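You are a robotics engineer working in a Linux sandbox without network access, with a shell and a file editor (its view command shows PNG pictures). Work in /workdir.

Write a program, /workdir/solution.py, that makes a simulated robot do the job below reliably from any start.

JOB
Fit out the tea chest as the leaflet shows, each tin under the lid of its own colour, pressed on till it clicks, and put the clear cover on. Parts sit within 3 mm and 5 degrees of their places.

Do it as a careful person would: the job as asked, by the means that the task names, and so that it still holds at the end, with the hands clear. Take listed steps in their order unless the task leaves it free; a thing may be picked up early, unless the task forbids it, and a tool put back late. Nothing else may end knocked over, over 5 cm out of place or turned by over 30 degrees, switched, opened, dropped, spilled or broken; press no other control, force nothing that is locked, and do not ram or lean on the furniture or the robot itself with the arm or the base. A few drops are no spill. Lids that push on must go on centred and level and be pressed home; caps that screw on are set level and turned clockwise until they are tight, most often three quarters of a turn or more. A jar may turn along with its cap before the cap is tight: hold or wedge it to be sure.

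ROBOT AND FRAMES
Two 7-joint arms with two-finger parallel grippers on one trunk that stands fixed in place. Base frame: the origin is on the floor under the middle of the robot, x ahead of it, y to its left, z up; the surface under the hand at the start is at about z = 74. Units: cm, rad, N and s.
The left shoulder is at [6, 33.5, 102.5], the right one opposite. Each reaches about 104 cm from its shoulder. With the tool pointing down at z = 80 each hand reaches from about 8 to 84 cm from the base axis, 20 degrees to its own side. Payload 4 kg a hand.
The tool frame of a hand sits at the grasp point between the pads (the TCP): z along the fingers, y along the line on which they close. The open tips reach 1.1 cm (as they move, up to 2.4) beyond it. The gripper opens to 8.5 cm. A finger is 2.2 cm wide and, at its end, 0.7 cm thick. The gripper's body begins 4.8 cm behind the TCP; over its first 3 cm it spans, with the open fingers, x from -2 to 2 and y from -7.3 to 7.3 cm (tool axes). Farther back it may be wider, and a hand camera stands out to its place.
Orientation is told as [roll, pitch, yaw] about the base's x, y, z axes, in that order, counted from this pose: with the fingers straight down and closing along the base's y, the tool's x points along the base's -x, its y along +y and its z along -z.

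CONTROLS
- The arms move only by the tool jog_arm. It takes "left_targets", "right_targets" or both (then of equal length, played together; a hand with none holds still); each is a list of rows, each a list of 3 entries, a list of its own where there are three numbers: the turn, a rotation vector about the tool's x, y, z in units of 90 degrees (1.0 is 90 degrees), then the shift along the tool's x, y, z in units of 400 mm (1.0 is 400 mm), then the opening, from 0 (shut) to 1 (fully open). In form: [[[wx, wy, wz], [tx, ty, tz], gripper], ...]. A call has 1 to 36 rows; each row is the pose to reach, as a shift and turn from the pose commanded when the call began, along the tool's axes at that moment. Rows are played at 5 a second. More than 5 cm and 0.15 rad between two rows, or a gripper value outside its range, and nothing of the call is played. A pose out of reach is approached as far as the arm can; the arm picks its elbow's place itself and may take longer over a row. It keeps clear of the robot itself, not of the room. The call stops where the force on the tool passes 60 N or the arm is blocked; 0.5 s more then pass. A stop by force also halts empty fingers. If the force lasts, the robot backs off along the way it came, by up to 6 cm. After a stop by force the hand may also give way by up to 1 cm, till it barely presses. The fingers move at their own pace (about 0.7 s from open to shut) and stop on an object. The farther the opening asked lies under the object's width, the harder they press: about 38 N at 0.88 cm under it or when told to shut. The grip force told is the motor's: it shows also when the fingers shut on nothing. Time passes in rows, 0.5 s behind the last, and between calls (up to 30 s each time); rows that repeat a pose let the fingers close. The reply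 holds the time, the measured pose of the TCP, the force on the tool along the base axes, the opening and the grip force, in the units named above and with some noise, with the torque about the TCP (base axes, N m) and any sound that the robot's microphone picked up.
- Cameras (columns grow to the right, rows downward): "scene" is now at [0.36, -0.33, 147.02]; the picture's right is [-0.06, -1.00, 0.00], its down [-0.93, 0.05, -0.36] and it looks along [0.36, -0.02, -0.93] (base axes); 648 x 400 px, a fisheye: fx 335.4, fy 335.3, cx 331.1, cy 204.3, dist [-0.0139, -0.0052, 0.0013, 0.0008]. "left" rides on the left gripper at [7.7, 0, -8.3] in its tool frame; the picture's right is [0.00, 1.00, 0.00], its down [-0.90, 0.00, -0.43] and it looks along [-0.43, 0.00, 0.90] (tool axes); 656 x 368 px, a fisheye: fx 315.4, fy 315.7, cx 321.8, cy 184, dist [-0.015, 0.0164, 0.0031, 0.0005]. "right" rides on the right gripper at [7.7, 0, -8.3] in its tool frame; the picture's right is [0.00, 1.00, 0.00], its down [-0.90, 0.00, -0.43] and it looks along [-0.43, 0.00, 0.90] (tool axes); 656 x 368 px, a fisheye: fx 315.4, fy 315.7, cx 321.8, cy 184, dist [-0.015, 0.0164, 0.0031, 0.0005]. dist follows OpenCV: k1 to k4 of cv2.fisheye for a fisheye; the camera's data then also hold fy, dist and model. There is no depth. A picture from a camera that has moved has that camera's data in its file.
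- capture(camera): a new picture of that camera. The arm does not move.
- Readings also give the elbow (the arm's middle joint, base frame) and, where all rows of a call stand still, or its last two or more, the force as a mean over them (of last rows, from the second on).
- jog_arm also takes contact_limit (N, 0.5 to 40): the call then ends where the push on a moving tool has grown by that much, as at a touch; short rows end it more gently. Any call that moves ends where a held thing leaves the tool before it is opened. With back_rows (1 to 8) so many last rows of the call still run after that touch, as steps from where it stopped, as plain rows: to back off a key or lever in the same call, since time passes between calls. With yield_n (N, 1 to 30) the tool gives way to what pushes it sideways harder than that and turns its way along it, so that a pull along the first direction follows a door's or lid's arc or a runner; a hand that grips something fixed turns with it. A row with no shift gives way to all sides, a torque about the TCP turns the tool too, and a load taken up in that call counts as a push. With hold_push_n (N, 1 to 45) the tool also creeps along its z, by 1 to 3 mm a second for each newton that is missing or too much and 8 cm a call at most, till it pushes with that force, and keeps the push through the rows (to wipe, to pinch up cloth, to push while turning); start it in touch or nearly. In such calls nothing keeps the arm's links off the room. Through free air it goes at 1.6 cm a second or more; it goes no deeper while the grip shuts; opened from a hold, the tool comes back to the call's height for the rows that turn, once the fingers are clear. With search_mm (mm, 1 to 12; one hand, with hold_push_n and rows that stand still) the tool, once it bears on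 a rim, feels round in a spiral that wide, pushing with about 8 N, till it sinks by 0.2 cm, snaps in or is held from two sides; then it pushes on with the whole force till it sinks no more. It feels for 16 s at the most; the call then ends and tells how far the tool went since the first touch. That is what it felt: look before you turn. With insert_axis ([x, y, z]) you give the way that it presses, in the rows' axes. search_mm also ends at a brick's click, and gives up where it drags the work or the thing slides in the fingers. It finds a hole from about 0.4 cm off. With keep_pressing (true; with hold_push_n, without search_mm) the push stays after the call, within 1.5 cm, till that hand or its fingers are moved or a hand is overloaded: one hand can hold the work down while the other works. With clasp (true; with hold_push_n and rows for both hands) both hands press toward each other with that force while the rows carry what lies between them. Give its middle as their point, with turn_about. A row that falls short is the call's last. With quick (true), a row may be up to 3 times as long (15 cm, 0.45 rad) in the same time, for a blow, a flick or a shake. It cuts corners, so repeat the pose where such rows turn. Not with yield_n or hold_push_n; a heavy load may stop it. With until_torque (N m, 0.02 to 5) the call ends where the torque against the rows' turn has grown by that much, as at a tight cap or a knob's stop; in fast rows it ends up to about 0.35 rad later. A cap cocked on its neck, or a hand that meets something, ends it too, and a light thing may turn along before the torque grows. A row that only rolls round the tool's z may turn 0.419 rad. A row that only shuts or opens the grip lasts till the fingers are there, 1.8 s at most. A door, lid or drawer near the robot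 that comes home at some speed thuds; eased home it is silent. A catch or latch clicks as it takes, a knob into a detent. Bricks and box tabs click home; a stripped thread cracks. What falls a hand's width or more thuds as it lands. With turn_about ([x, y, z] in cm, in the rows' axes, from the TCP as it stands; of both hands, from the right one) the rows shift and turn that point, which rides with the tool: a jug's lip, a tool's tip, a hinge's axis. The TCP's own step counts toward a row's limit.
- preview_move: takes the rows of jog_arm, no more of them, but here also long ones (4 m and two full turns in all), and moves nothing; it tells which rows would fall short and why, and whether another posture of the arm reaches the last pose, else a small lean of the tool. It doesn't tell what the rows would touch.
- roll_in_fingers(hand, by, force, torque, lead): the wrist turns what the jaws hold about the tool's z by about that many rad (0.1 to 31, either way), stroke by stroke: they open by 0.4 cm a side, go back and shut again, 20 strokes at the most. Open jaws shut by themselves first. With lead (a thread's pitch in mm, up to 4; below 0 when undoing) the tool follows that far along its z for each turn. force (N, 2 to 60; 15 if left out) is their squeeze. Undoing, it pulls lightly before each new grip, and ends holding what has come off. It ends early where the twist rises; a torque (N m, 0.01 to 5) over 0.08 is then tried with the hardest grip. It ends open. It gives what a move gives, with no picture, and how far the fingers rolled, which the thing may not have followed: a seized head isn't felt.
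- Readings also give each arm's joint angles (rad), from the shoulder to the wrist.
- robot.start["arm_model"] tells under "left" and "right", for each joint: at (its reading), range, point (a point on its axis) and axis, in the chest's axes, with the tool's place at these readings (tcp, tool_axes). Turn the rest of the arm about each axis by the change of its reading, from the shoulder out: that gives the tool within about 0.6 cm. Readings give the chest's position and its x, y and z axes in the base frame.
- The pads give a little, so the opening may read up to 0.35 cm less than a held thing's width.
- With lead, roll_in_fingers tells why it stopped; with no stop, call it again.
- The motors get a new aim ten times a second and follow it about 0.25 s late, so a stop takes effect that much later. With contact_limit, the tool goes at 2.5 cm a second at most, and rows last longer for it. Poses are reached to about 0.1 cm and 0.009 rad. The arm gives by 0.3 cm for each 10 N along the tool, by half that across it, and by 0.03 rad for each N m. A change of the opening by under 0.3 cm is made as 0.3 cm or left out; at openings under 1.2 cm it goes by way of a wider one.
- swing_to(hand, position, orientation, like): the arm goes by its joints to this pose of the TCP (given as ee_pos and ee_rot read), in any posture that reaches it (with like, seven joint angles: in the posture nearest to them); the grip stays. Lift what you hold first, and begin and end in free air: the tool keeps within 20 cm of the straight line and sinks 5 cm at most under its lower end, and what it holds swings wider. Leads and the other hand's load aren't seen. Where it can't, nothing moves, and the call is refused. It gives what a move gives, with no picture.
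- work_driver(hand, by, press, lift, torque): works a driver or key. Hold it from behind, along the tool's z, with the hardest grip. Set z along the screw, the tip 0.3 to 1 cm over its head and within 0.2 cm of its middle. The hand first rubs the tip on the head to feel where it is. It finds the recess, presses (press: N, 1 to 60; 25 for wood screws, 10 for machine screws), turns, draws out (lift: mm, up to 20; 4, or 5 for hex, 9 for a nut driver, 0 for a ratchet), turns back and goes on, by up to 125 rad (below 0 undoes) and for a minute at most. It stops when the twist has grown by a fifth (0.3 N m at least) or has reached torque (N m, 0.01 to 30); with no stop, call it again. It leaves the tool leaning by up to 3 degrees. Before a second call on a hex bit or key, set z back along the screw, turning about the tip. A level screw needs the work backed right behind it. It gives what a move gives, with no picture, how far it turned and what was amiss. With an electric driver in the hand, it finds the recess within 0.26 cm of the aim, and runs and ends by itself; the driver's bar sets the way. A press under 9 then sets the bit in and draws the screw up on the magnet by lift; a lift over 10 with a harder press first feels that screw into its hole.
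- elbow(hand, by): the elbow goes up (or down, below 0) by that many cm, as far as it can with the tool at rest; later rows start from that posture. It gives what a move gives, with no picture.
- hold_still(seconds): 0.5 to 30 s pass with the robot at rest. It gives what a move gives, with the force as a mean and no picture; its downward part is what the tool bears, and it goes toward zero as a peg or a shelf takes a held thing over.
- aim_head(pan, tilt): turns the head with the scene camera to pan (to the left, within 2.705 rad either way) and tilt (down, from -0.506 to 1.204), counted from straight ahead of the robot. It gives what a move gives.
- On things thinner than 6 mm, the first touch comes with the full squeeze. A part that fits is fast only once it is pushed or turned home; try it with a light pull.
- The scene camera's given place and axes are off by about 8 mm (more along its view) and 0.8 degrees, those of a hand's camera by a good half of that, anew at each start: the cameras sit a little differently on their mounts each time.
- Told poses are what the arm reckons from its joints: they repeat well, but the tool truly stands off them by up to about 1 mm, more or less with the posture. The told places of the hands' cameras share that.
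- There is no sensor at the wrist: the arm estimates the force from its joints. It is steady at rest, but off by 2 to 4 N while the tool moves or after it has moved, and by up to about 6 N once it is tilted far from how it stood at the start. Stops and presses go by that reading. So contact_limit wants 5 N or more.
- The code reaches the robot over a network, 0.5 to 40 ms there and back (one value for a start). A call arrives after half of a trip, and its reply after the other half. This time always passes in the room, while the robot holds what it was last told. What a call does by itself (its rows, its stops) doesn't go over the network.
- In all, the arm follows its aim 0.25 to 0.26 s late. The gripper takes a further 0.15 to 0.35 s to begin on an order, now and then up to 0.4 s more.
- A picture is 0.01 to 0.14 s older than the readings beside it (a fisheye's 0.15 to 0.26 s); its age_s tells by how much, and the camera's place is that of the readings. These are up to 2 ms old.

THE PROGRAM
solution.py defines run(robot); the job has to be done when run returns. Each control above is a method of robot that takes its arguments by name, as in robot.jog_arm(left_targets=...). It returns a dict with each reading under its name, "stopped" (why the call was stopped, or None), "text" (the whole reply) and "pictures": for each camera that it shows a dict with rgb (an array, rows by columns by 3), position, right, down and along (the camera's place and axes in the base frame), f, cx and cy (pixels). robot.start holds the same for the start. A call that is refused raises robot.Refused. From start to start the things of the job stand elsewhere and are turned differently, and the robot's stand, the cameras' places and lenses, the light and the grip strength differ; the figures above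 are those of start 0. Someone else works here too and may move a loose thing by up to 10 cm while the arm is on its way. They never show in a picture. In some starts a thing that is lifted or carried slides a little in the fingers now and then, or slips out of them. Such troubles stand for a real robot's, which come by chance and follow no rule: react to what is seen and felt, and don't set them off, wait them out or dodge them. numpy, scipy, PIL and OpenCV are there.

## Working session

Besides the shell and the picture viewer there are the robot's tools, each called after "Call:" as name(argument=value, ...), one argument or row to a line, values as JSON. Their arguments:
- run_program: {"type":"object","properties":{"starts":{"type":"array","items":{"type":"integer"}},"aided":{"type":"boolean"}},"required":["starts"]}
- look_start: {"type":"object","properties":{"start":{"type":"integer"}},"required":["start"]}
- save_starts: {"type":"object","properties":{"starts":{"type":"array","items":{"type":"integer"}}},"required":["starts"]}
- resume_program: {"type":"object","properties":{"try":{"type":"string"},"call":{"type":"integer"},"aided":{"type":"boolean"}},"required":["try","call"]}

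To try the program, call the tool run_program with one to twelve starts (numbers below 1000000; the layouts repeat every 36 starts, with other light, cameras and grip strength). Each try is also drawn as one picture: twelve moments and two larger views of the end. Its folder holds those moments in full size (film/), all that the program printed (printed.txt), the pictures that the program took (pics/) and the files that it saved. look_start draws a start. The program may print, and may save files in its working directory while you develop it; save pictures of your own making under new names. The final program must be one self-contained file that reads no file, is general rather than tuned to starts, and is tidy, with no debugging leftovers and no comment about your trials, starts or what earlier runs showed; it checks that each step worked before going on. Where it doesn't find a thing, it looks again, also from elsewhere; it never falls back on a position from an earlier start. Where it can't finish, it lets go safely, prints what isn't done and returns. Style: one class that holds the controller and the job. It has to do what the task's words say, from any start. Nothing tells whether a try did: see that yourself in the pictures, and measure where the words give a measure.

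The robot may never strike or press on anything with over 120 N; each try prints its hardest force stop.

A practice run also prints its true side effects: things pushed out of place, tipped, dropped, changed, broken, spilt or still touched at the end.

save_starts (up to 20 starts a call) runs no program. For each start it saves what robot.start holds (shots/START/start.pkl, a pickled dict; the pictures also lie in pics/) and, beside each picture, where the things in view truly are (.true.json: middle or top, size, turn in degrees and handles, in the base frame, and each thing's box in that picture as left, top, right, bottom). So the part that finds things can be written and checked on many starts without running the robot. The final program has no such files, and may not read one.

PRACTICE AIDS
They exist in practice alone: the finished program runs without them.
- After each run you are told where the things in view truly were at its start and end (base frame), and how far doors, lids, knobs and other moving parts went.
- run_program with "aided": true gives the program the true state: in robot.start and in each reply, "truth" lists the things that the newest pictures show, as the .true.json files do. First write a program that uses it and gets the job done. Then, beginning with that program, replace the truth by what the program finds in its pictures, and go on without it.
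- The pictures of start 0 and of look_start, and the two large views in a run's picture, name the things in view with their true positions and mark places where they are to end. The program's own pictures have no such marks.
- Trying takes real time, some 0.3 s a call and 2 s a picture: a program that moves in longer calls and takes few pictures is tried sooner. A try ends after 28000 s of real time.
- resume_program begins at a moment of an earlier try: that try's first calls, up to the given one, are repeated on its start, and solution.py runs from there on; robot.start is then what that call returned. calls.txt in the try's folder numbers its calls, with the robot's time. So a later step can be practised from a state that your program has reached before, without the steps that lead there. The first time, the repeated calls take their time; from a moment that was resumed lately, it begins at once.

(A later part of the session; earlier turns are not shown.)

```bash
cd /workdir; sed -n 1,520p dev/job.py
```

```text
"""Fit out the tea chest as its leaflet shows: dividers, tins, lids, scoop, cover.

Lengths are in cm, angles in rad. A pose is a 4x4 matrix. A part's frame has its origin in the
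middle of its underside, z up. The chest's x points to the scoop's bay and its y to the back row.
"""
import itertools
import re
from types import SimpleNamespace

import cv2
import numpy as np
from scipy.ndimage import gaussian_filter1d
from scipy.spatial.transform import Rotation

PI = np.pi
UP = np.array([0.0, 0.0, 1.0])
inv = np.linalg.inv
norm = np.linalg.norm

# The robot.
SIDE = {"left": 1, "right": -1}
TOOL_DOWN = np.diag([-1.0, 1.0, -1.0, 1.0])
UPPER_ARM, FOREARM, WRIST_LENGTH = 42.1, 31.4, 30.95
REACH_MIN, REACH_MAX = 25.5, 72.3
CAMERA_PLACE, CAMERA_TILT = (7.7, 0.0, -8.25), 0.445
TABLE = 74.0
TABLE_MIDDLE, TABLE_HALF = np.array([57.5, 0, TABLE]), (42.5, 65)
CLEAR, FAR = TABLE + 8.0, 200.0
ELBOW_UP = [0.0, 0.3, 0.0, 1.5, 0.0, 1.4, 0.0]

# The kit, as the leaflet shows it.
FLOOR, LEDGE, RIM = 0.75, 2.72, 4.2
BASE_HALF, LIP_HALF, INSIDE_HALF = (13.65, 8.05), (12.75, 7.13), (11.84, 6.24)
SLOTS = (-5.6, 0.9, 7.4)
LONG_PLACE, SCOOP_PLACE = -1.85, 10.15
CELLS = {"red": (-8.85, 3.25), "green": (-2.35, 3.25), "yellow": (4.15, 3.25),
         "blue": (-8.85, -3.25), "white": (-2.35, -3.25), "purple": (4.15, -3.25)}
HALF_LENGTH = {"short": 6.55, "long": 10.3}
RACK_ROWS, RACK_FLOOR = (-4.5, -1.5, 1.5, 4.5), 1.8
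LID_SEAT = 4.1
SCOOP_TILT = 0.29

# Solids of a thing: middle x, y, half length, half width, corner radius, bottom, top.
SOLIDS = {
    "short": [(0, 0, 6.55, 0.25, 0, 0, 3.4)],
    "long": [(0, 0, 10.3, 0.25, 0, 0, 3.4)],
    "tin": [(0, 0, 0, 0, 2.6, 0, 4.1), (0, 0, 0, 0, 2.45, 4.1, 5.2)],
    "lid": [(0, 0, 0, 0, 2.75, 0, 1.3)],
    "scoop": [(-1.4, 0, 3.6, 0.6, 0, 0, 1.6), (3.55, 0, 0, 0, 1.35, 0, 2.2)],
    "cover": [(0, 0, 3.0, 0.7, 0, 4.5, 6.0), (0, 0, 13.45, 7.85, 0, 0, 4.5)],
    "rack": [(0, 0, 5.8, 6.2, 0, 0, 1.8), (-4.9, 0, 0.8, 5.7, 0, 1.8, 2.8),
             (4.9, 0, 0.8, 5.7, 0, 1.8, 2.8)],
    "leaflet": [(0, 8.5 + d / 2, 21, 8.5 - d / 2, 0, 0, 1.75 * (d + 1)) for d in range(15)],
    "chest": [(0, 0, *BASE_HALF, 0, 0, FLOOR)] + [
        wall for (a, b), top in ((BASE_HALF, LEDGE), (LIP_HALF, RIM)) for s in (-1, 1) for wall in (
            (s * (a + INSIDE_HALF[0]) / 2, 0, (a - INSIDE_HALF[0]) / 2, b, 0, 0, top),
            (0, s * (b + INSIDE_HALF[1]) / 2, a, (b - INSIDE_HALF[1]) / 2, 0, 0, top))],
}
HAND_BODY = [(0, 0, 2, 7.3, 0, -7.8, -4.8), (0, 0, 0, 0, 4.5, -24, -7.8), (8.25, 0, 2.25, 5, 0, -12, -6)]
ROUND = ("tin", "lid")
# Narrow gaps that tell which way round a thing is: a point in each, and the direction across it.
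GAPS = {
    "chest": [(x, y, RIM, 1, 0, 0) for x in SLOTS for y in (-6.4, 6.4)] + [(-12.0, 0, RIM, 0, 1, 0)],
    "short": [(0, 0, z, 1, 0, 0) for z in (2.3, 2.7, 3.1)],
    "long": [(x - LONG_PLACE, 0, z, 1, 0, 0) for x in SLOTS for z in (0.3, 0.7, 1.1)],
}
# Width between the pads when held, the extra opening on the way in, and how deep a part goes in.
WIDTH = {"short": 0.5, "long": 0.5, "tin": 4.9, "lid": 5.5, "scoop": 1.2, "cover": 1.4}
GAP = {"short": 1.4, "long": 1.4, "tin": 2.0, "lid": 1.6, "scoop": 1.8, "cover": 2.0}
DEPTH = {"short": 3.45, "long": 3.45, "tin": 3.45, "lid": 1.1, "scoop": 3.45, "cover": 3.5}
# The heights above its place at which a divider enters slots, and above which a part counts as jammed.
ENTRIES = {"short": (3.45,), "long": (3.45, 1.7)}
JAMMED = {"short": 1.1, "long": 1.1, "tin": 0.7, "lid": 0.7, "scoop": 0.3, "cover": 0.3}

# Colours in log units from the table's: red less green, blue less green, darkest, brightest.
COLOURS = [
    ("table", 0, 0, -0.7, 0.3), ("table", 0.09, 0.05, -0.1, 0.3),
    ("red", 1.3, 0.05, -1.0, 0), ("green", -0.42, -0.42, -1.0, 0),
    ("yellow", 0.4, -1.05, -0.5, 0.45), ("blue", -0.35, 0.62, -0.9, 0),
    ("purple", 0.56, 0.75, -0.8, 0.1), ("white", 0.25, 0.06, 0, 0.9),
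    ("wood", 0.62, -0.32, -1.2, 0.1), ("wood", 0.78, -0.6, -1.7, -0.6),
    ("pale", 0.4, -0.22, -0.15, 0.7), ("tea", 0.43, 0.01, -0.85, -0.5),
    ("tea", 0.13, -0.31, -0.55, -0.25), ("brass", 0.2, -0.75, -1.1, -0.5),
    ("brass", 0.7, -1.35, -1.4, -0.3), ("dark", 0.13, 0.09, -2.5, -0.9),
]
# Kinds of edge, told by what falls from its inner to its outer side.
REDNESS, BRIGHTNESS, DARKNESS, HUE, ANY = range(5)


class TeaChestJob:
    """Sees, plans and moves; holds all that is known of the things on the table."""

    def __init__(self, robot):
        self.robot = robot
        self.state = dict(robot.start)
        self.opening = {hand: 8.5 for hand in SIDE}
        self.held = {hand: None for hand in SIDE}
        self.searches = 0
        self.clicked = False
        mount = np.eye(4)
        mount[:3, :3] = Rotation.from_euler("zy", [PI / 2, -CAMERA_TILT]).as_matrix()
        mount[:3, 3] = CAMERA_PLACE
        self.mount = {hand: mount for hand in SIDE}
        self.chest, self.rack, self.leaflet = (self.thing(k) for k in ("chest", "rack", "leaflet"))
        self.dividers = [self.thing("short", home=(x, 0, FLOOR, PI / 2)) for x in SLOTS]
        self.dividers.append(self.thing("long", home=(LONG_PLACE, 0, FLOOR)))
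        self.tins = {c: self.thing("tin", c, (*at, FLOOR)) for c, at in CELLS.items()}
        self.lids = {c: self.thing("lid", c, (*at, FLOOR + LID_SEAT)) for c, at in CELLS.items()}
        self.scoop = self.thing("scoop", home=(SCOOP_PLACE, 0, FLOOR, PI / 2))
        self.cover = self.thing("cover", home=(0, 0, LEDGE))
        self.parts = [*self.dividers, *self.tins.values(), *self.lids.values(),
                      self.scoop, self.cover]

    def thing(self, kind, colour=None, home=()):
        """A part's stage is ready (it stands upright), astray (it may lie anyhow), placed or done."""
        name = f"{kind} divider" if kind in HALF_LENGTH else f"{colour} {kind}" if colour else kind
        return SimpleNamespace(kind=kind, colour=colour, name=name, home=self.frame(*home), pose=None,
                               stage="ready", racked=kind in HALF_LENGTH, hand=None, grasp=None,
                               grip=None, fast=False, doubt=None, jams=0, failed=[])

    # ---------------------------------------------------------------- geometry

    @staticmethod
    def frame(x=0.0, y=0.0, z=0.0, yaw=0.0, pitch=0.0, roll=0.0):
        pose = np.eye(4)
        pose[:3, :3] = Rotation.from_euler("xyz", [roll, pitch, yaw]).as_matrix()
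        pose[:3, 3] = x, y, z
        return pose

    @staticmethod
    def figures(pose):
        """The x, y, z, yaw, pitch and roll that frame() makes this pose of."""
        return np.r_[pose[:3, 3], Rotation.from_matrix(pose[:3, :3]).as_euler("xyz")[::-1]]

    @staticmethod
    def apply(pose, points):
        return np.asarray(points, float) @ pose[:3, :3].T + pose[:3, 3]

    def turned(self, pose, point, *angles):
        """The pose, turned about a point of its own by this yaw, pitch and roll."""
        return pose @ self.frame(*point, *angles) @ self.frame(*-np.asarray(point, float))

    def raised(self, pose, by):
        return self.frame(z=by) @ pose

    @staticmethod
    def tip(width):
        """How far the fingertips reach beyond the TCP at this opening."""
        return np.sqrt(5.71 ** 2 - (width / 2 - 0.55) ** 2) - 3.26

    def hand_solids(self, width):
        """The fingers and their links, in the tool's frame."""
        tip, half = self.tip(width), width / 2
        return [solid for s in (-1, 1) for solid in (
            (0, s * (half + 0.35), 1.25, 0.45, 0, tip - 4, tip + 0.1),
            (0, s * (half + 1.0), 0.9, 0.45, 0, tip - 4, tip - 0.9),
            (0, s * (half + 2.2), 2.1, 2.3, 0, -8, tip - 3.3))]

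    def hand_points(self, width):
        """Outer points of the hand and its camera, in the tool's frame."""
        tip, half = self.tip(width), width / 2
        fingers = [(x, s * (half + y), tip - back) for x in np.linspace(-1.1, 1.1, 5) for s in (-1, 1)
                   for back, thick in ((0, 0.7), (0.6, 0.9), (1.2, 1.3), (2.1, 1.7), (3, 2.2))
                   for y in (0, thick)]
        rows = [(0, 2, half + 3.3, tip - 4.2), (0, 2, 7.3, -4.8), (0, 2, 7.3, -7.8),
                *((0, 4.5, 4.5, z) for z in (-9, -12.5, -16, -20)),
                *((8.25, 2.25, 5, z) for z in (-6, -9, -12))]
        body = [(x + i * a, j * b, z) for x, a, b, z in rows for i in (-1, 0, 1) for j in (-1, 0, 1)
                if j or z < -4.5]
        return np.array(fingers + body)

    @staticmethod
    def skin(solids, spacing):
        """Points spread over the faces of solids: place, outward normal, area, number of the solid."""
        def steps(half):
            count = int(np.ceil(2 * half / spacing))
            return ((np.arange(count) + 0.5) * 2 / count - 1) * half, 2 * half / count

        rows = []
        for number, (x, y, a, b, radius, low, high) in enumerate(solids):
            middle, size = np.array([x, y, (low + high) / 2]), (a + radius, b + radius, (high - low) / 2)
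            for axis in (2,) if radius else (0, 1, 2):
                (us, du), (vs, dv) = steps(size[axis - 2]), steps(size[axis - 1])
                normal, first, second = np.roll(np.eye(3), -axis, 0)
                rows += [(*(middle + s * size[axis] * normal + u * first + v * second), *(s * normal),
                          du * dv, number) for s in (-1, 1) for u in us for v in vs
                         if not radius or np.hypot(u, v) < radius]
            if radius:
                (arcs, du), (zs, dv) = steps(PI * radius), steps(size[2])
                normals = [np.array([np.cos(t), np.sin(t), 0]) for t in arcs / radius]
                rows += [(*(middle + radius * n + z * UP), *n, du * dv, number) for n in normals for z in zs]
        return np.array(rows)

    @staticmethod
    def opaque(thing):
        """The solids of a thing that show in a picture; of the cover that is only the handle."""
        return SOLIDS[thing.kind][:1] if thing.kind == "cover" else SOLIDS[thing.kind]

    def middle(self, thing):
        """The middle of what shows of a thing, in its own frame."""
        return np.array([0, 0, (self.opaque(thing)[0][5] + self.opaque(thing)[-1][6]) / 2])

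    def known(self, but):
        """All other things whose place is known."""
        things = self.chest, self.rack, self.leaflet, *self.parts
        return [thing for thing in things if thing.pose is not None and thing is not but]

    def scenery(self, but):
        return [(thing.pose, SOLIDS[thing.kind]) for thing in self.known(but)]

    def clearance(self, points, scenery):
        """Each point's distance from the nearest solid."""
        least = np.full(points.shape[:-1], 99.0)
        for pose, solids in scenery:
            p = self.apply(inv(pose), points)
            for x, y, a, b, radius, low, high in solids:
                d = np.abs(p[..., :2] - (x, y)) - (a, b)
                side = norm(np.maximum(d, 0), axis=-1) + np.minimum(d.max(-1), 0) - radius
                over = np.maximum(p[..., 2] - high, low - p[..., 2])
                outside = np.hypot(np.maximum(side, 0), np.maximum(over, 0))
                least = np.minimum(least, outside + np.minimum(np.maximum(side, over), 0))
        return least

    def sight(self, eye, points, scenery):
        """What share of the way from the eye to each point is free of solids."""
        free = np.ones(len(points))
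        for pose, solids in scenery:
            back = inv(pose)
            origin = self.apply(back, eye)
            ray = self.apply(back, points) - origin
            ray[np.abs(ray) < 1e-9] = 1e-9
            for x, y, a, b, radius, low, high in solids:
                near = (np.array([x - a - radius, y - b - radius, low]) - origin) / ray
                far = (np.array([x + a + radius, y + b + radius, high]) - origin) / ray
                enter = np.maximum(np.minimum(near, far).max(1), 0)
                leave = np.minimum(np.maximum(near, far).min(1), 1)
                if radius:
                    offset, flat = origin[:2] - (x, y), (ray[:, :2] ** 2).sum(1)
                    middle = -(ray[:, :2] @ offset) / flat
                    half = np.sqrt(np.maximum(middle ** 2 - (offset @ offset - radius ** 2) / flat, 0))
                    enter, leave = np.maximum(enter, middle - half), np.minimum(leave, middle + half)
                free = np.minimum(free, np.where((leave - enter) * norm(ray, axis=1) > 0.03, enter, 1))
        return free

    def hidden(self, eye, points, scenery):
        return self.sight(eye, points, scenery) < 1

    # ---------------------------------------------------------------- pictures

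    def look(self, camera):
        """A new picture with what is needed to measure in it."""
        return self.view_of(camera, self.robot.capture(camera=camera)["pictures"][camera])

    def view_of(self, camera, picture):
        view = SimpleNamespace(camera=camera, lens=picture, rgb=picture["rgb"].astype(np.float32),
                               shares=None, fingers=[])
        if camera == "scene":
            view.pose = np.eye(4)
            view.pose[:3] = np.column_stack([picture[k] for k in ("right", "down", "along", "position")])
        else:
            view.tool = self.tool(camera)
            view.pose = view.tool @ self.mount[camera]
            view.fingers = [(view.tool, self.hand_solids(self.state[camera + "_width"]))]
        return view

    @staticmethod
    def project(view, points, pose=None):
        pose = view.pose if pose is None else pose
        q = (points - pose[:3, 3]) @ pose[:3, :3]
        radius = np.hypot(q[..., 0], q[..., 1]) + 1e-9
        angle = np.arctan2(radius, q[..., 2])
        lens = view.lens
        scale = angle * np.polyval([*lens["dist"][::-1], 1], angle ** 2) / radius
        return np.stack([lens["cx"] + lens["f"] * scale * q[..., 0],
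                         lens["cy"] + lens["fy"] * scale * q[..., 1]], -1)

    @staticmethod
    def inside(view, pixels, margin):
        height, width = view.rgb.shape[:2]
        offset = np.abs(pixels - (width / 2, height / 2))
        return ((offset < (width / 2 - margin, height / 2 - margin)).all(-1)
                & (norm(offset, axis=-1) < 0.5 * width))

    @staticmethod
    def sample(image, pixels):
        flat = pixels.reshape(len(pixels), -1, 2).astype(np.float32)
        values = cv2.remap(image, flat[..., 0], flat[..., 1], cv2.INTER_CUBIC,
                           borderMode=cv2.BORDER_REPLICATE)
        return values.reshape(pixels.shape[:-1] + image.shape[2:])

    def colour_shares(self, view):
        """For each colour a picture of how well the pixels match it, balanced on the table."""
        if view.shares is None:
            log = np.log(cv2.GaussianBlur(view.rgb, (0, 0), 0.7) + 6)
            red, blue, light = log[..., 0] - log[..., 1], log[..., 2] - log[..., 1], log.mean(2)
            table = (-0.31, -0.04, np.log(95))
            for radius in (0.16, 0.1, 0.07):
                on = (np.hypot(red - table[0], 1.3 * (blue - table[1])) < radius) & (light > 3.8)
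                if on.sum() > 1000:
                    table = [np.median(channel[on]) for channel in (red, blue, light)]
            red, blue, light = red - table[0], blue - table[1], light - table[2]
            likeness = {}
            for name, r, b, darkest, brightest in COLOURS:
                spread = 0.06 + 0.15 * np.hypot(r, b)
                miss = ((red - r) ** 2 + (blue - b) ** 2) / spread ** 2
                miss += ((light - np.clip(light, darkest, brightest)) / 0.15) ** 2
                likeness[name] = np.maximum(likeness.get(name, 0), np.exp(-miss / 2))
            total = sum(likeness.values()) + 1e-3
            view.shares = {name: (v / total).astype(np.float32) for name, v in likeness.items()}
        return view.shares

    # ---------------------------------------------------------------- finding things by colour

    def marks(self, thing):
        """Groups of points on and round a thing, each with the colours to be seen there.

        The x axis of a round thing is taken to point at the camera.
        """
        def grid(xs, ys, zs):
            return np.array([(x, y, z) for x in xs for y in ys for z in zs], float)

        def ring(radius, z, span=PI, x=0.0, n=12):
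            a = (np.arange(n) + 0.5) / n * 2 * span - span
            return np.column_stack([x + radius * np.cos(a), radius * np.sin(a), np.full(n, z)])

        def border(a, b, z, n=5):
            steps = np.linspace(-0.85, 0.85, n)
            return np.r_[grid(a * steps, (-b, b), [z]), grid((-a, a), b * steps, [z])]

        if thing.kind == "tin":
            return [(np.r_[ring(1.9, 5.1), ring(0.8, 5.1, n=3)], ["tea"]),
                    (np.vstack([ring(2.6, z, 1.0, n=5) for z in (0.6, 2.0, 3.4)]), [thing.colour]),
                    (ring(3.5, 0, 1.6, n=8), ["table", "wood", "pale"])]
        if thing.kind == "lid":
            return [(np.r_[ring(2.3, 1.3), ring(1.0, 1.3, n=4)], [thing.colour]),
                    (ring(3.8, 0.6), ["table", "wood", "pale", "tea"])]
        if thing.kind == "scoop":
            return [(grid(np.linspace(-4.4, 1.2, 6), (-0.25, 0.25), [1.1]), ["wood"]),
                    (ring(0.8, 1.6, x=3.55, n=8), ["brass", "yellow"]),
                    (np.r_[grid((-4, -2, 0), (-1.9, 1.9), [0.8]), grid((-6.2, 6.4), [0], [0.9])],
                     ["table"])]
        if thing.kind == "cover":
            return [(grid(np.linspace(-2.5, 2.5, 6), (-0.3, 0.3), [5.4]), ["wood"]),
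                    (border(4.3, 2.0, 5.2, 3), ["table", "white"]),
                    (grid((-4.3, 4.3), (-0.4, 0.4), [5.2]), ["table", "white"])]
        if thing.kind == "chest":
            return [(np.r_[border(12.3, 6.7, RIM, 7), border(13.0, 7.4, 1.0, 7)], ["wood"]),
                    (np.r_[border(15.2, 9.6, 0), border(14.4, 8.8, RIM)], ["table"])]
        if thing.kind == "leaflet":
            across, slope = np.linspace(-19, 19, 9), np.linspace(0.8, 3, 3)
            return [(grid(across, [0.3], [0.5]), ["white"]), (grid(across, [-0.7], [0]), ["table"]),
                    (np.vstack([grid((-20.4, 20.4), [d], [1.73 * d]) for d in slope]), ["white"]),
                    (np.vstack([grid((-21.8, 21.8), [d], [1.73 * d]) for d in slope]), ["table"])]
        racked = [(HALF_LENGTH[d.kind], y) for d, y in zip(self.dividers, RACK_ROWS) if d.racked]
        return [(np.vstack([grid(np.array([-0.93, -0.6, -0.25, 0.25, 0.6, 0.93]) * half, [y], [5.1])
                            for half, y in racked]), ["pale"]),
                (grid((-9.5, -8, 8, 9.5), [RACK_ROWS[-1]], (3.9, 4.9)), ["pale"]),
                (border(5.0, 5.4, 1.2, 3), ["wood", "pale"]),
                (np.r_[grid((-8.2, 8.2), RACK_ROWS[:2], [3.5]), grid((-4, 0, 4), [-8.3], [1.5]),
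                       grid((-11.6, 11.6), [RACK_ROWS[-1]], [4.2])], ["table"])]

    def match(self, view, marks, places, height):
        """How well the colours fit with the thing at each of these x, y and yaw: 0 to 1."""
        shares = self.colour_shares(view)
        turn = np.exp(1j * places[:, 2:])
        score = np.ones(len(places))
        for points, names in marks:
            flat = places[:, :1] + 1j * places[:, 1:2] + turn * (points[:, 0] + 1j * points[:, 1])
            world = np.stack([flat.real, flat.imag, np.broadcast_to(points[:, 2] + height, flat.shape)], -1)
            pixels = self.project(view, world)
            seen = self.inside(view, pixels, 2)
            seen &= ~self.hidden(view.pose[:3, 3], world.reshape(-1, 3), view.fingers).reshape(seen.shape)
            values = np.clip(self.sample(sum(shares[n] for n in names), pixels), 0, 1)
            score *= (values * seen).sum(1) / np.maximum(seen.sum(1), 0.6 * len(points))
        return score ** (1 / len(marks))

    @staticmethod
    def spots(near, within, step):
        """A grid of x and y over the table; with `near`, over the part of it round that point."""
        axes = [np.arange(middle - half, middle + half, step) for middle, half in zip(TABLE_MIDDLE, TABLE_HALF)]
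        spots = np.stack(np.meshgrid(*axes), -1).reshape(-1, 2)
        if near is None:
            return spots
        distance = np.abs(spots - near[:2]).max(1)
        return spots[distance < distance.min() + within]

    def search(self, view, thing, near=None, within=13.0, height=TABLE):
        """The pose at which the thing's colours fit the picture best, and how well."""
        marks, eye = self.marks(thing), view.pose[:3, 3]
        is_round = thing.kind in ROUND
        step = 1.5 if thing.kind in ("chest", "leaflet") else 0.8
        spots = self.spots(near, within, step)
        yaws = np.arange(1 if is_round else 36) * PI / 18
        if thing.kind == "leaflet":
            yaws = np.linspace(-0.3, 0.3, 7) - PI / 2

        def rate(places, groups):
            if is_round:
                places[:, 2] = np.arctan2(eye[1] - places[:, 1], eye[0] - places[:, 0])
            return np.concatenate([self.match(view, groups, places[i:i + 20000], height)
                                   for i in range(0, len(places), 20000)])

        if thing.kind in ("rack", "scoop", "cover"):
            wooden = [(t.pose, SOLIDS[t.kind]) for t in (self.chest, self.rack, self.scoop)
                      if t.pose is not None and t is not thing]
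            room = self.clearance(np.insert(spots, 2, height + 0.3, axis=1), wooden)
            spots = spots[room > {"scoop": 0, "rack": 3, "cover": 5.5}[thing.kind]]
        if thing is not self.leaflet and self.leaflet.pose is not None:
            across, behind, _ = self.apply(inv(self.leaflet.pose), np.insert(spots, 2, height, axis=1)).T
            spots = spots[(np.abs(across) > 21) | (behind < 0)]
        points, names = marks[0]
        seeds = np.column_stack([spots, np.zeros(len(spots))])
        if thing.kind not in ("chest", "leaflet"):
            middle = np.array([(x, y, points[0, 2]) for x in (-1, 0, 1) for y in (-1, 0, 1)])
            spots = spots[np.argsort(-rate(seeds, [(middle, names)]))[:2500]]
        places = np.array([(*spot, yaw) for spot in spots for yaw in yaws])
        places = places[np.argsort(-rate(places, [(points[::3], names)]))[:6000]]
        best = places[np.argsort(-rate(places, marks))[:6]]
        steps = np.array([(x, y, t) for x in (-1, 0, 1) for y in (-1, 0, 1) for t in (-1, 0, 1)])
        for size in (0.6, 0.4, 0.3, 0.15):
            places = (best[:, None] + steps * size * (step, step, 0.15)).reshape(-1, 3)
            scores = rate(places, marks).reshape(len(best), -1)
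            best = places.reshape(len(best), -1, 3)[np.arange(len(best)), scores.argmax(1)]
        x, y, yaw = best[scores.max(1).argmax()]
        return self.frame(x, y, height, yaw), scores.max()

    # ---------------------------------------------------------------- finding a part that has fallen

    @staticmethod
    def paints(thing):
        """The colours of a thing's first solid, and of its second one where they differ."""
        return {"tin": [[thing.colour], ["tea"]], "lid": [[thing.colour]],
                "short": [["pale", "wood"]], "long": [["pale", "wood"]],
                "scoop": [["wood"], ["brass", "yellow"]],
                "leaflet": [[colour[0] for colour in COLOURS]]}.get(thing.kind, [["wood"]])

    def depths(self, view, scenery):
        """A picture of how far these solids are from the camera, up to FAR."""
        height, width = view.rgb.shape[:2]
        lens = view.lens
        pixels = np.dstack(np.meshgrid(range(0, width, 2), range(0, height, 2))).reshape(-1, 2) + 0.5
        flat = (pixels - (lens["cx"], lens["cy"])) / (lens["f"], lens["fy"])
        radius = norm(flat, axis=1, keepdims=True) + 1e-9
        angle = radius / np.polyval([*lens["dist"][::-1], 1], radius ** 2)
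        ends = self.apply(view.pose, FAR * np.c_[flat / radius * np.sin(angle), np.cos(angle)])
        depths = FAR * self.sight(view.pose[:3, 3], ends, scenery).reshape(height // 2, -1)
        return cv2.resize(depths, (width, height), interpolation=cv2.INTER_NEAREST)

    def evidence(self, view, part):
        """How far each pixel speaks for each of the part's paints, and the depth of known things.

        A colour says nothing where a known thing has it too.
        """
        shares = self.colour_shares(view)
        others = [(sum(self.paints(t), []), self.depths(view, [(t.pose, self.opaque(t))]))
                  for t in self.known(part)]
        others.append((list(shares), self.depths(view, view.fingers)))
        nearest = np.min([depths for _, depths in others], 0)
        maps = []
        for names in self.paints(part):
            telling = 0
            for name in names:
                alike = np.any([depths < np.minimum(nearest + 0.1, FAR)
                                for paints, depths in others if name in paints], 0)
                telling += shares[name] * (1 - cv2.dilate(alike.astype(np.uint8), np.ones((7, 7))))
            maps.append(telling ** 2 - 0.4 * (1 - sum(shares[name] for name in names)))
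        return np.dstack(maps), nearest

    def agreement(self, clues, skin, turns, places, blur):
        """For a skin at each of these turns and places: the area that fits the pictures, and all its area in them."""
        world = np.einsum("nij,pj->npi", turns, skin[:, :3]) + places[:, None]
        normals = np.einsum("nij,pj->npi", turns, skin[:, 3:6])
        fitting, whole = 0, 1e-6
        for view, maps, depths in clues:
            rays = view.pose[:3, 3] - world
            distances = norm(rays, axis=-1)
            pixels = self.project(view, world)
            areas = skin[:, 6] * np.maximum((normals * rays).sum(-1) / distances, 0)
            at = tuple(np.clip(np.round(pixels[..., ::-1]), 0, np.array(depths.shape) - 1).astype(int).T)
            seen = self.inside(view, pixels, 2) & (distances < depths[at].T + 0.5)
            blurred = cv2.GaussianBlur(maps, (0, 0), blur * view.lens["f"] / np.median(distances))
            values = np.atleast_3d(blurred)[(*at, skin[:, 7:].astype(int))].T
            fitting, whole = fitting + (areas * seen * values).sum(1), whole + areas.sum(1)
        return fitting - whole * np.maximum(TABLE - world[..., 2].min(1), 0) / 2, whole

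    def search_fallen(self, views, part, near=None, within=20.0):
        """The pose, in any attitude, at which the part's colours fit the pictures best, and how well."""
        solids, middle = self.opaque(part), self.middle(part)
        skin = self.skin(solids, 0.45)
        skin = skin[self.clearance(skin[:, :3] + 0.05 * skin[:, 3:6], [(np.eye(4), solids)]) > 0]
        if part.kind == "tin":
            skin = skin[(skin[:, 7] == 0) | (skin[:, 5] > 0)]
        skin[:, :3] -= middle
        squares = np.abs(skin[:, :3]).max(0) ** 2
        levers = np.sqrt(squares.sum() - squares)
        clues = [(view, *self.evidence(view, part)) for view in views]

        spots = np.vstack([np.insert(self.spots(near, within, 1.0), 2, TABLE + z, axis=1)
                           for z in np.arange(0.5, middle[2] + 7)])
        specks = np.array([(0, 0, 0, *UP, 1, paint) for paint in range(len(self.paints(part)))])
        likely = self.agreement([(view, maps.clip(0), depths) for view, maps, depths in clues], specks,
                                np.tile(np.eye(3), (len(spots), 1, 1)), spots, 0.8)[0]
        spots = spots[np.argsort(-likely)[:300]]
        random = np.random.default_rng(self.searches)
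        self.searches += 1
        turns = Rotation.random(6000, random_state=random)
        places, kin = spots[random.integers(len(spots), size=6000)], 1
        for size, keep in zip(np.geomspace(1.5, 0.08, 30), np.geomspace(80, 4, 30).astype(int)):
            some = random.permutation(skin)[:int(120 / min(size, 1))]
            fitting, whole = self.agreement(clues, some, turns.as_matrix(), places, max(0.4 * size, 0.12))
            scores = fitting - 0.2 * whole
            best = scores.reshape(-1, kin).argmax(1) + np.arange(0, len(scores), kin)
            best, kin = best[np.argsort(-scores[best])[:keep]], 30
            nudges = random.normal(size=(keep * kin, 6)) * size * random.random((keep * kin, 1))
            nudges[::kin] = 0
            turns = turns[best.repeat(kin)] * Rotation.from_rotvec(nudges[:, 3:] / levers)
            places = places[best.repeat(kin)] + nudges[:, :3]
        pose = self.frame(*places[0])
        pose[:3, :3] = turns[0].as_matrix()
        return pose @ self.frame(*-middle), fitting[best[0]] / whole[best[0]]
```

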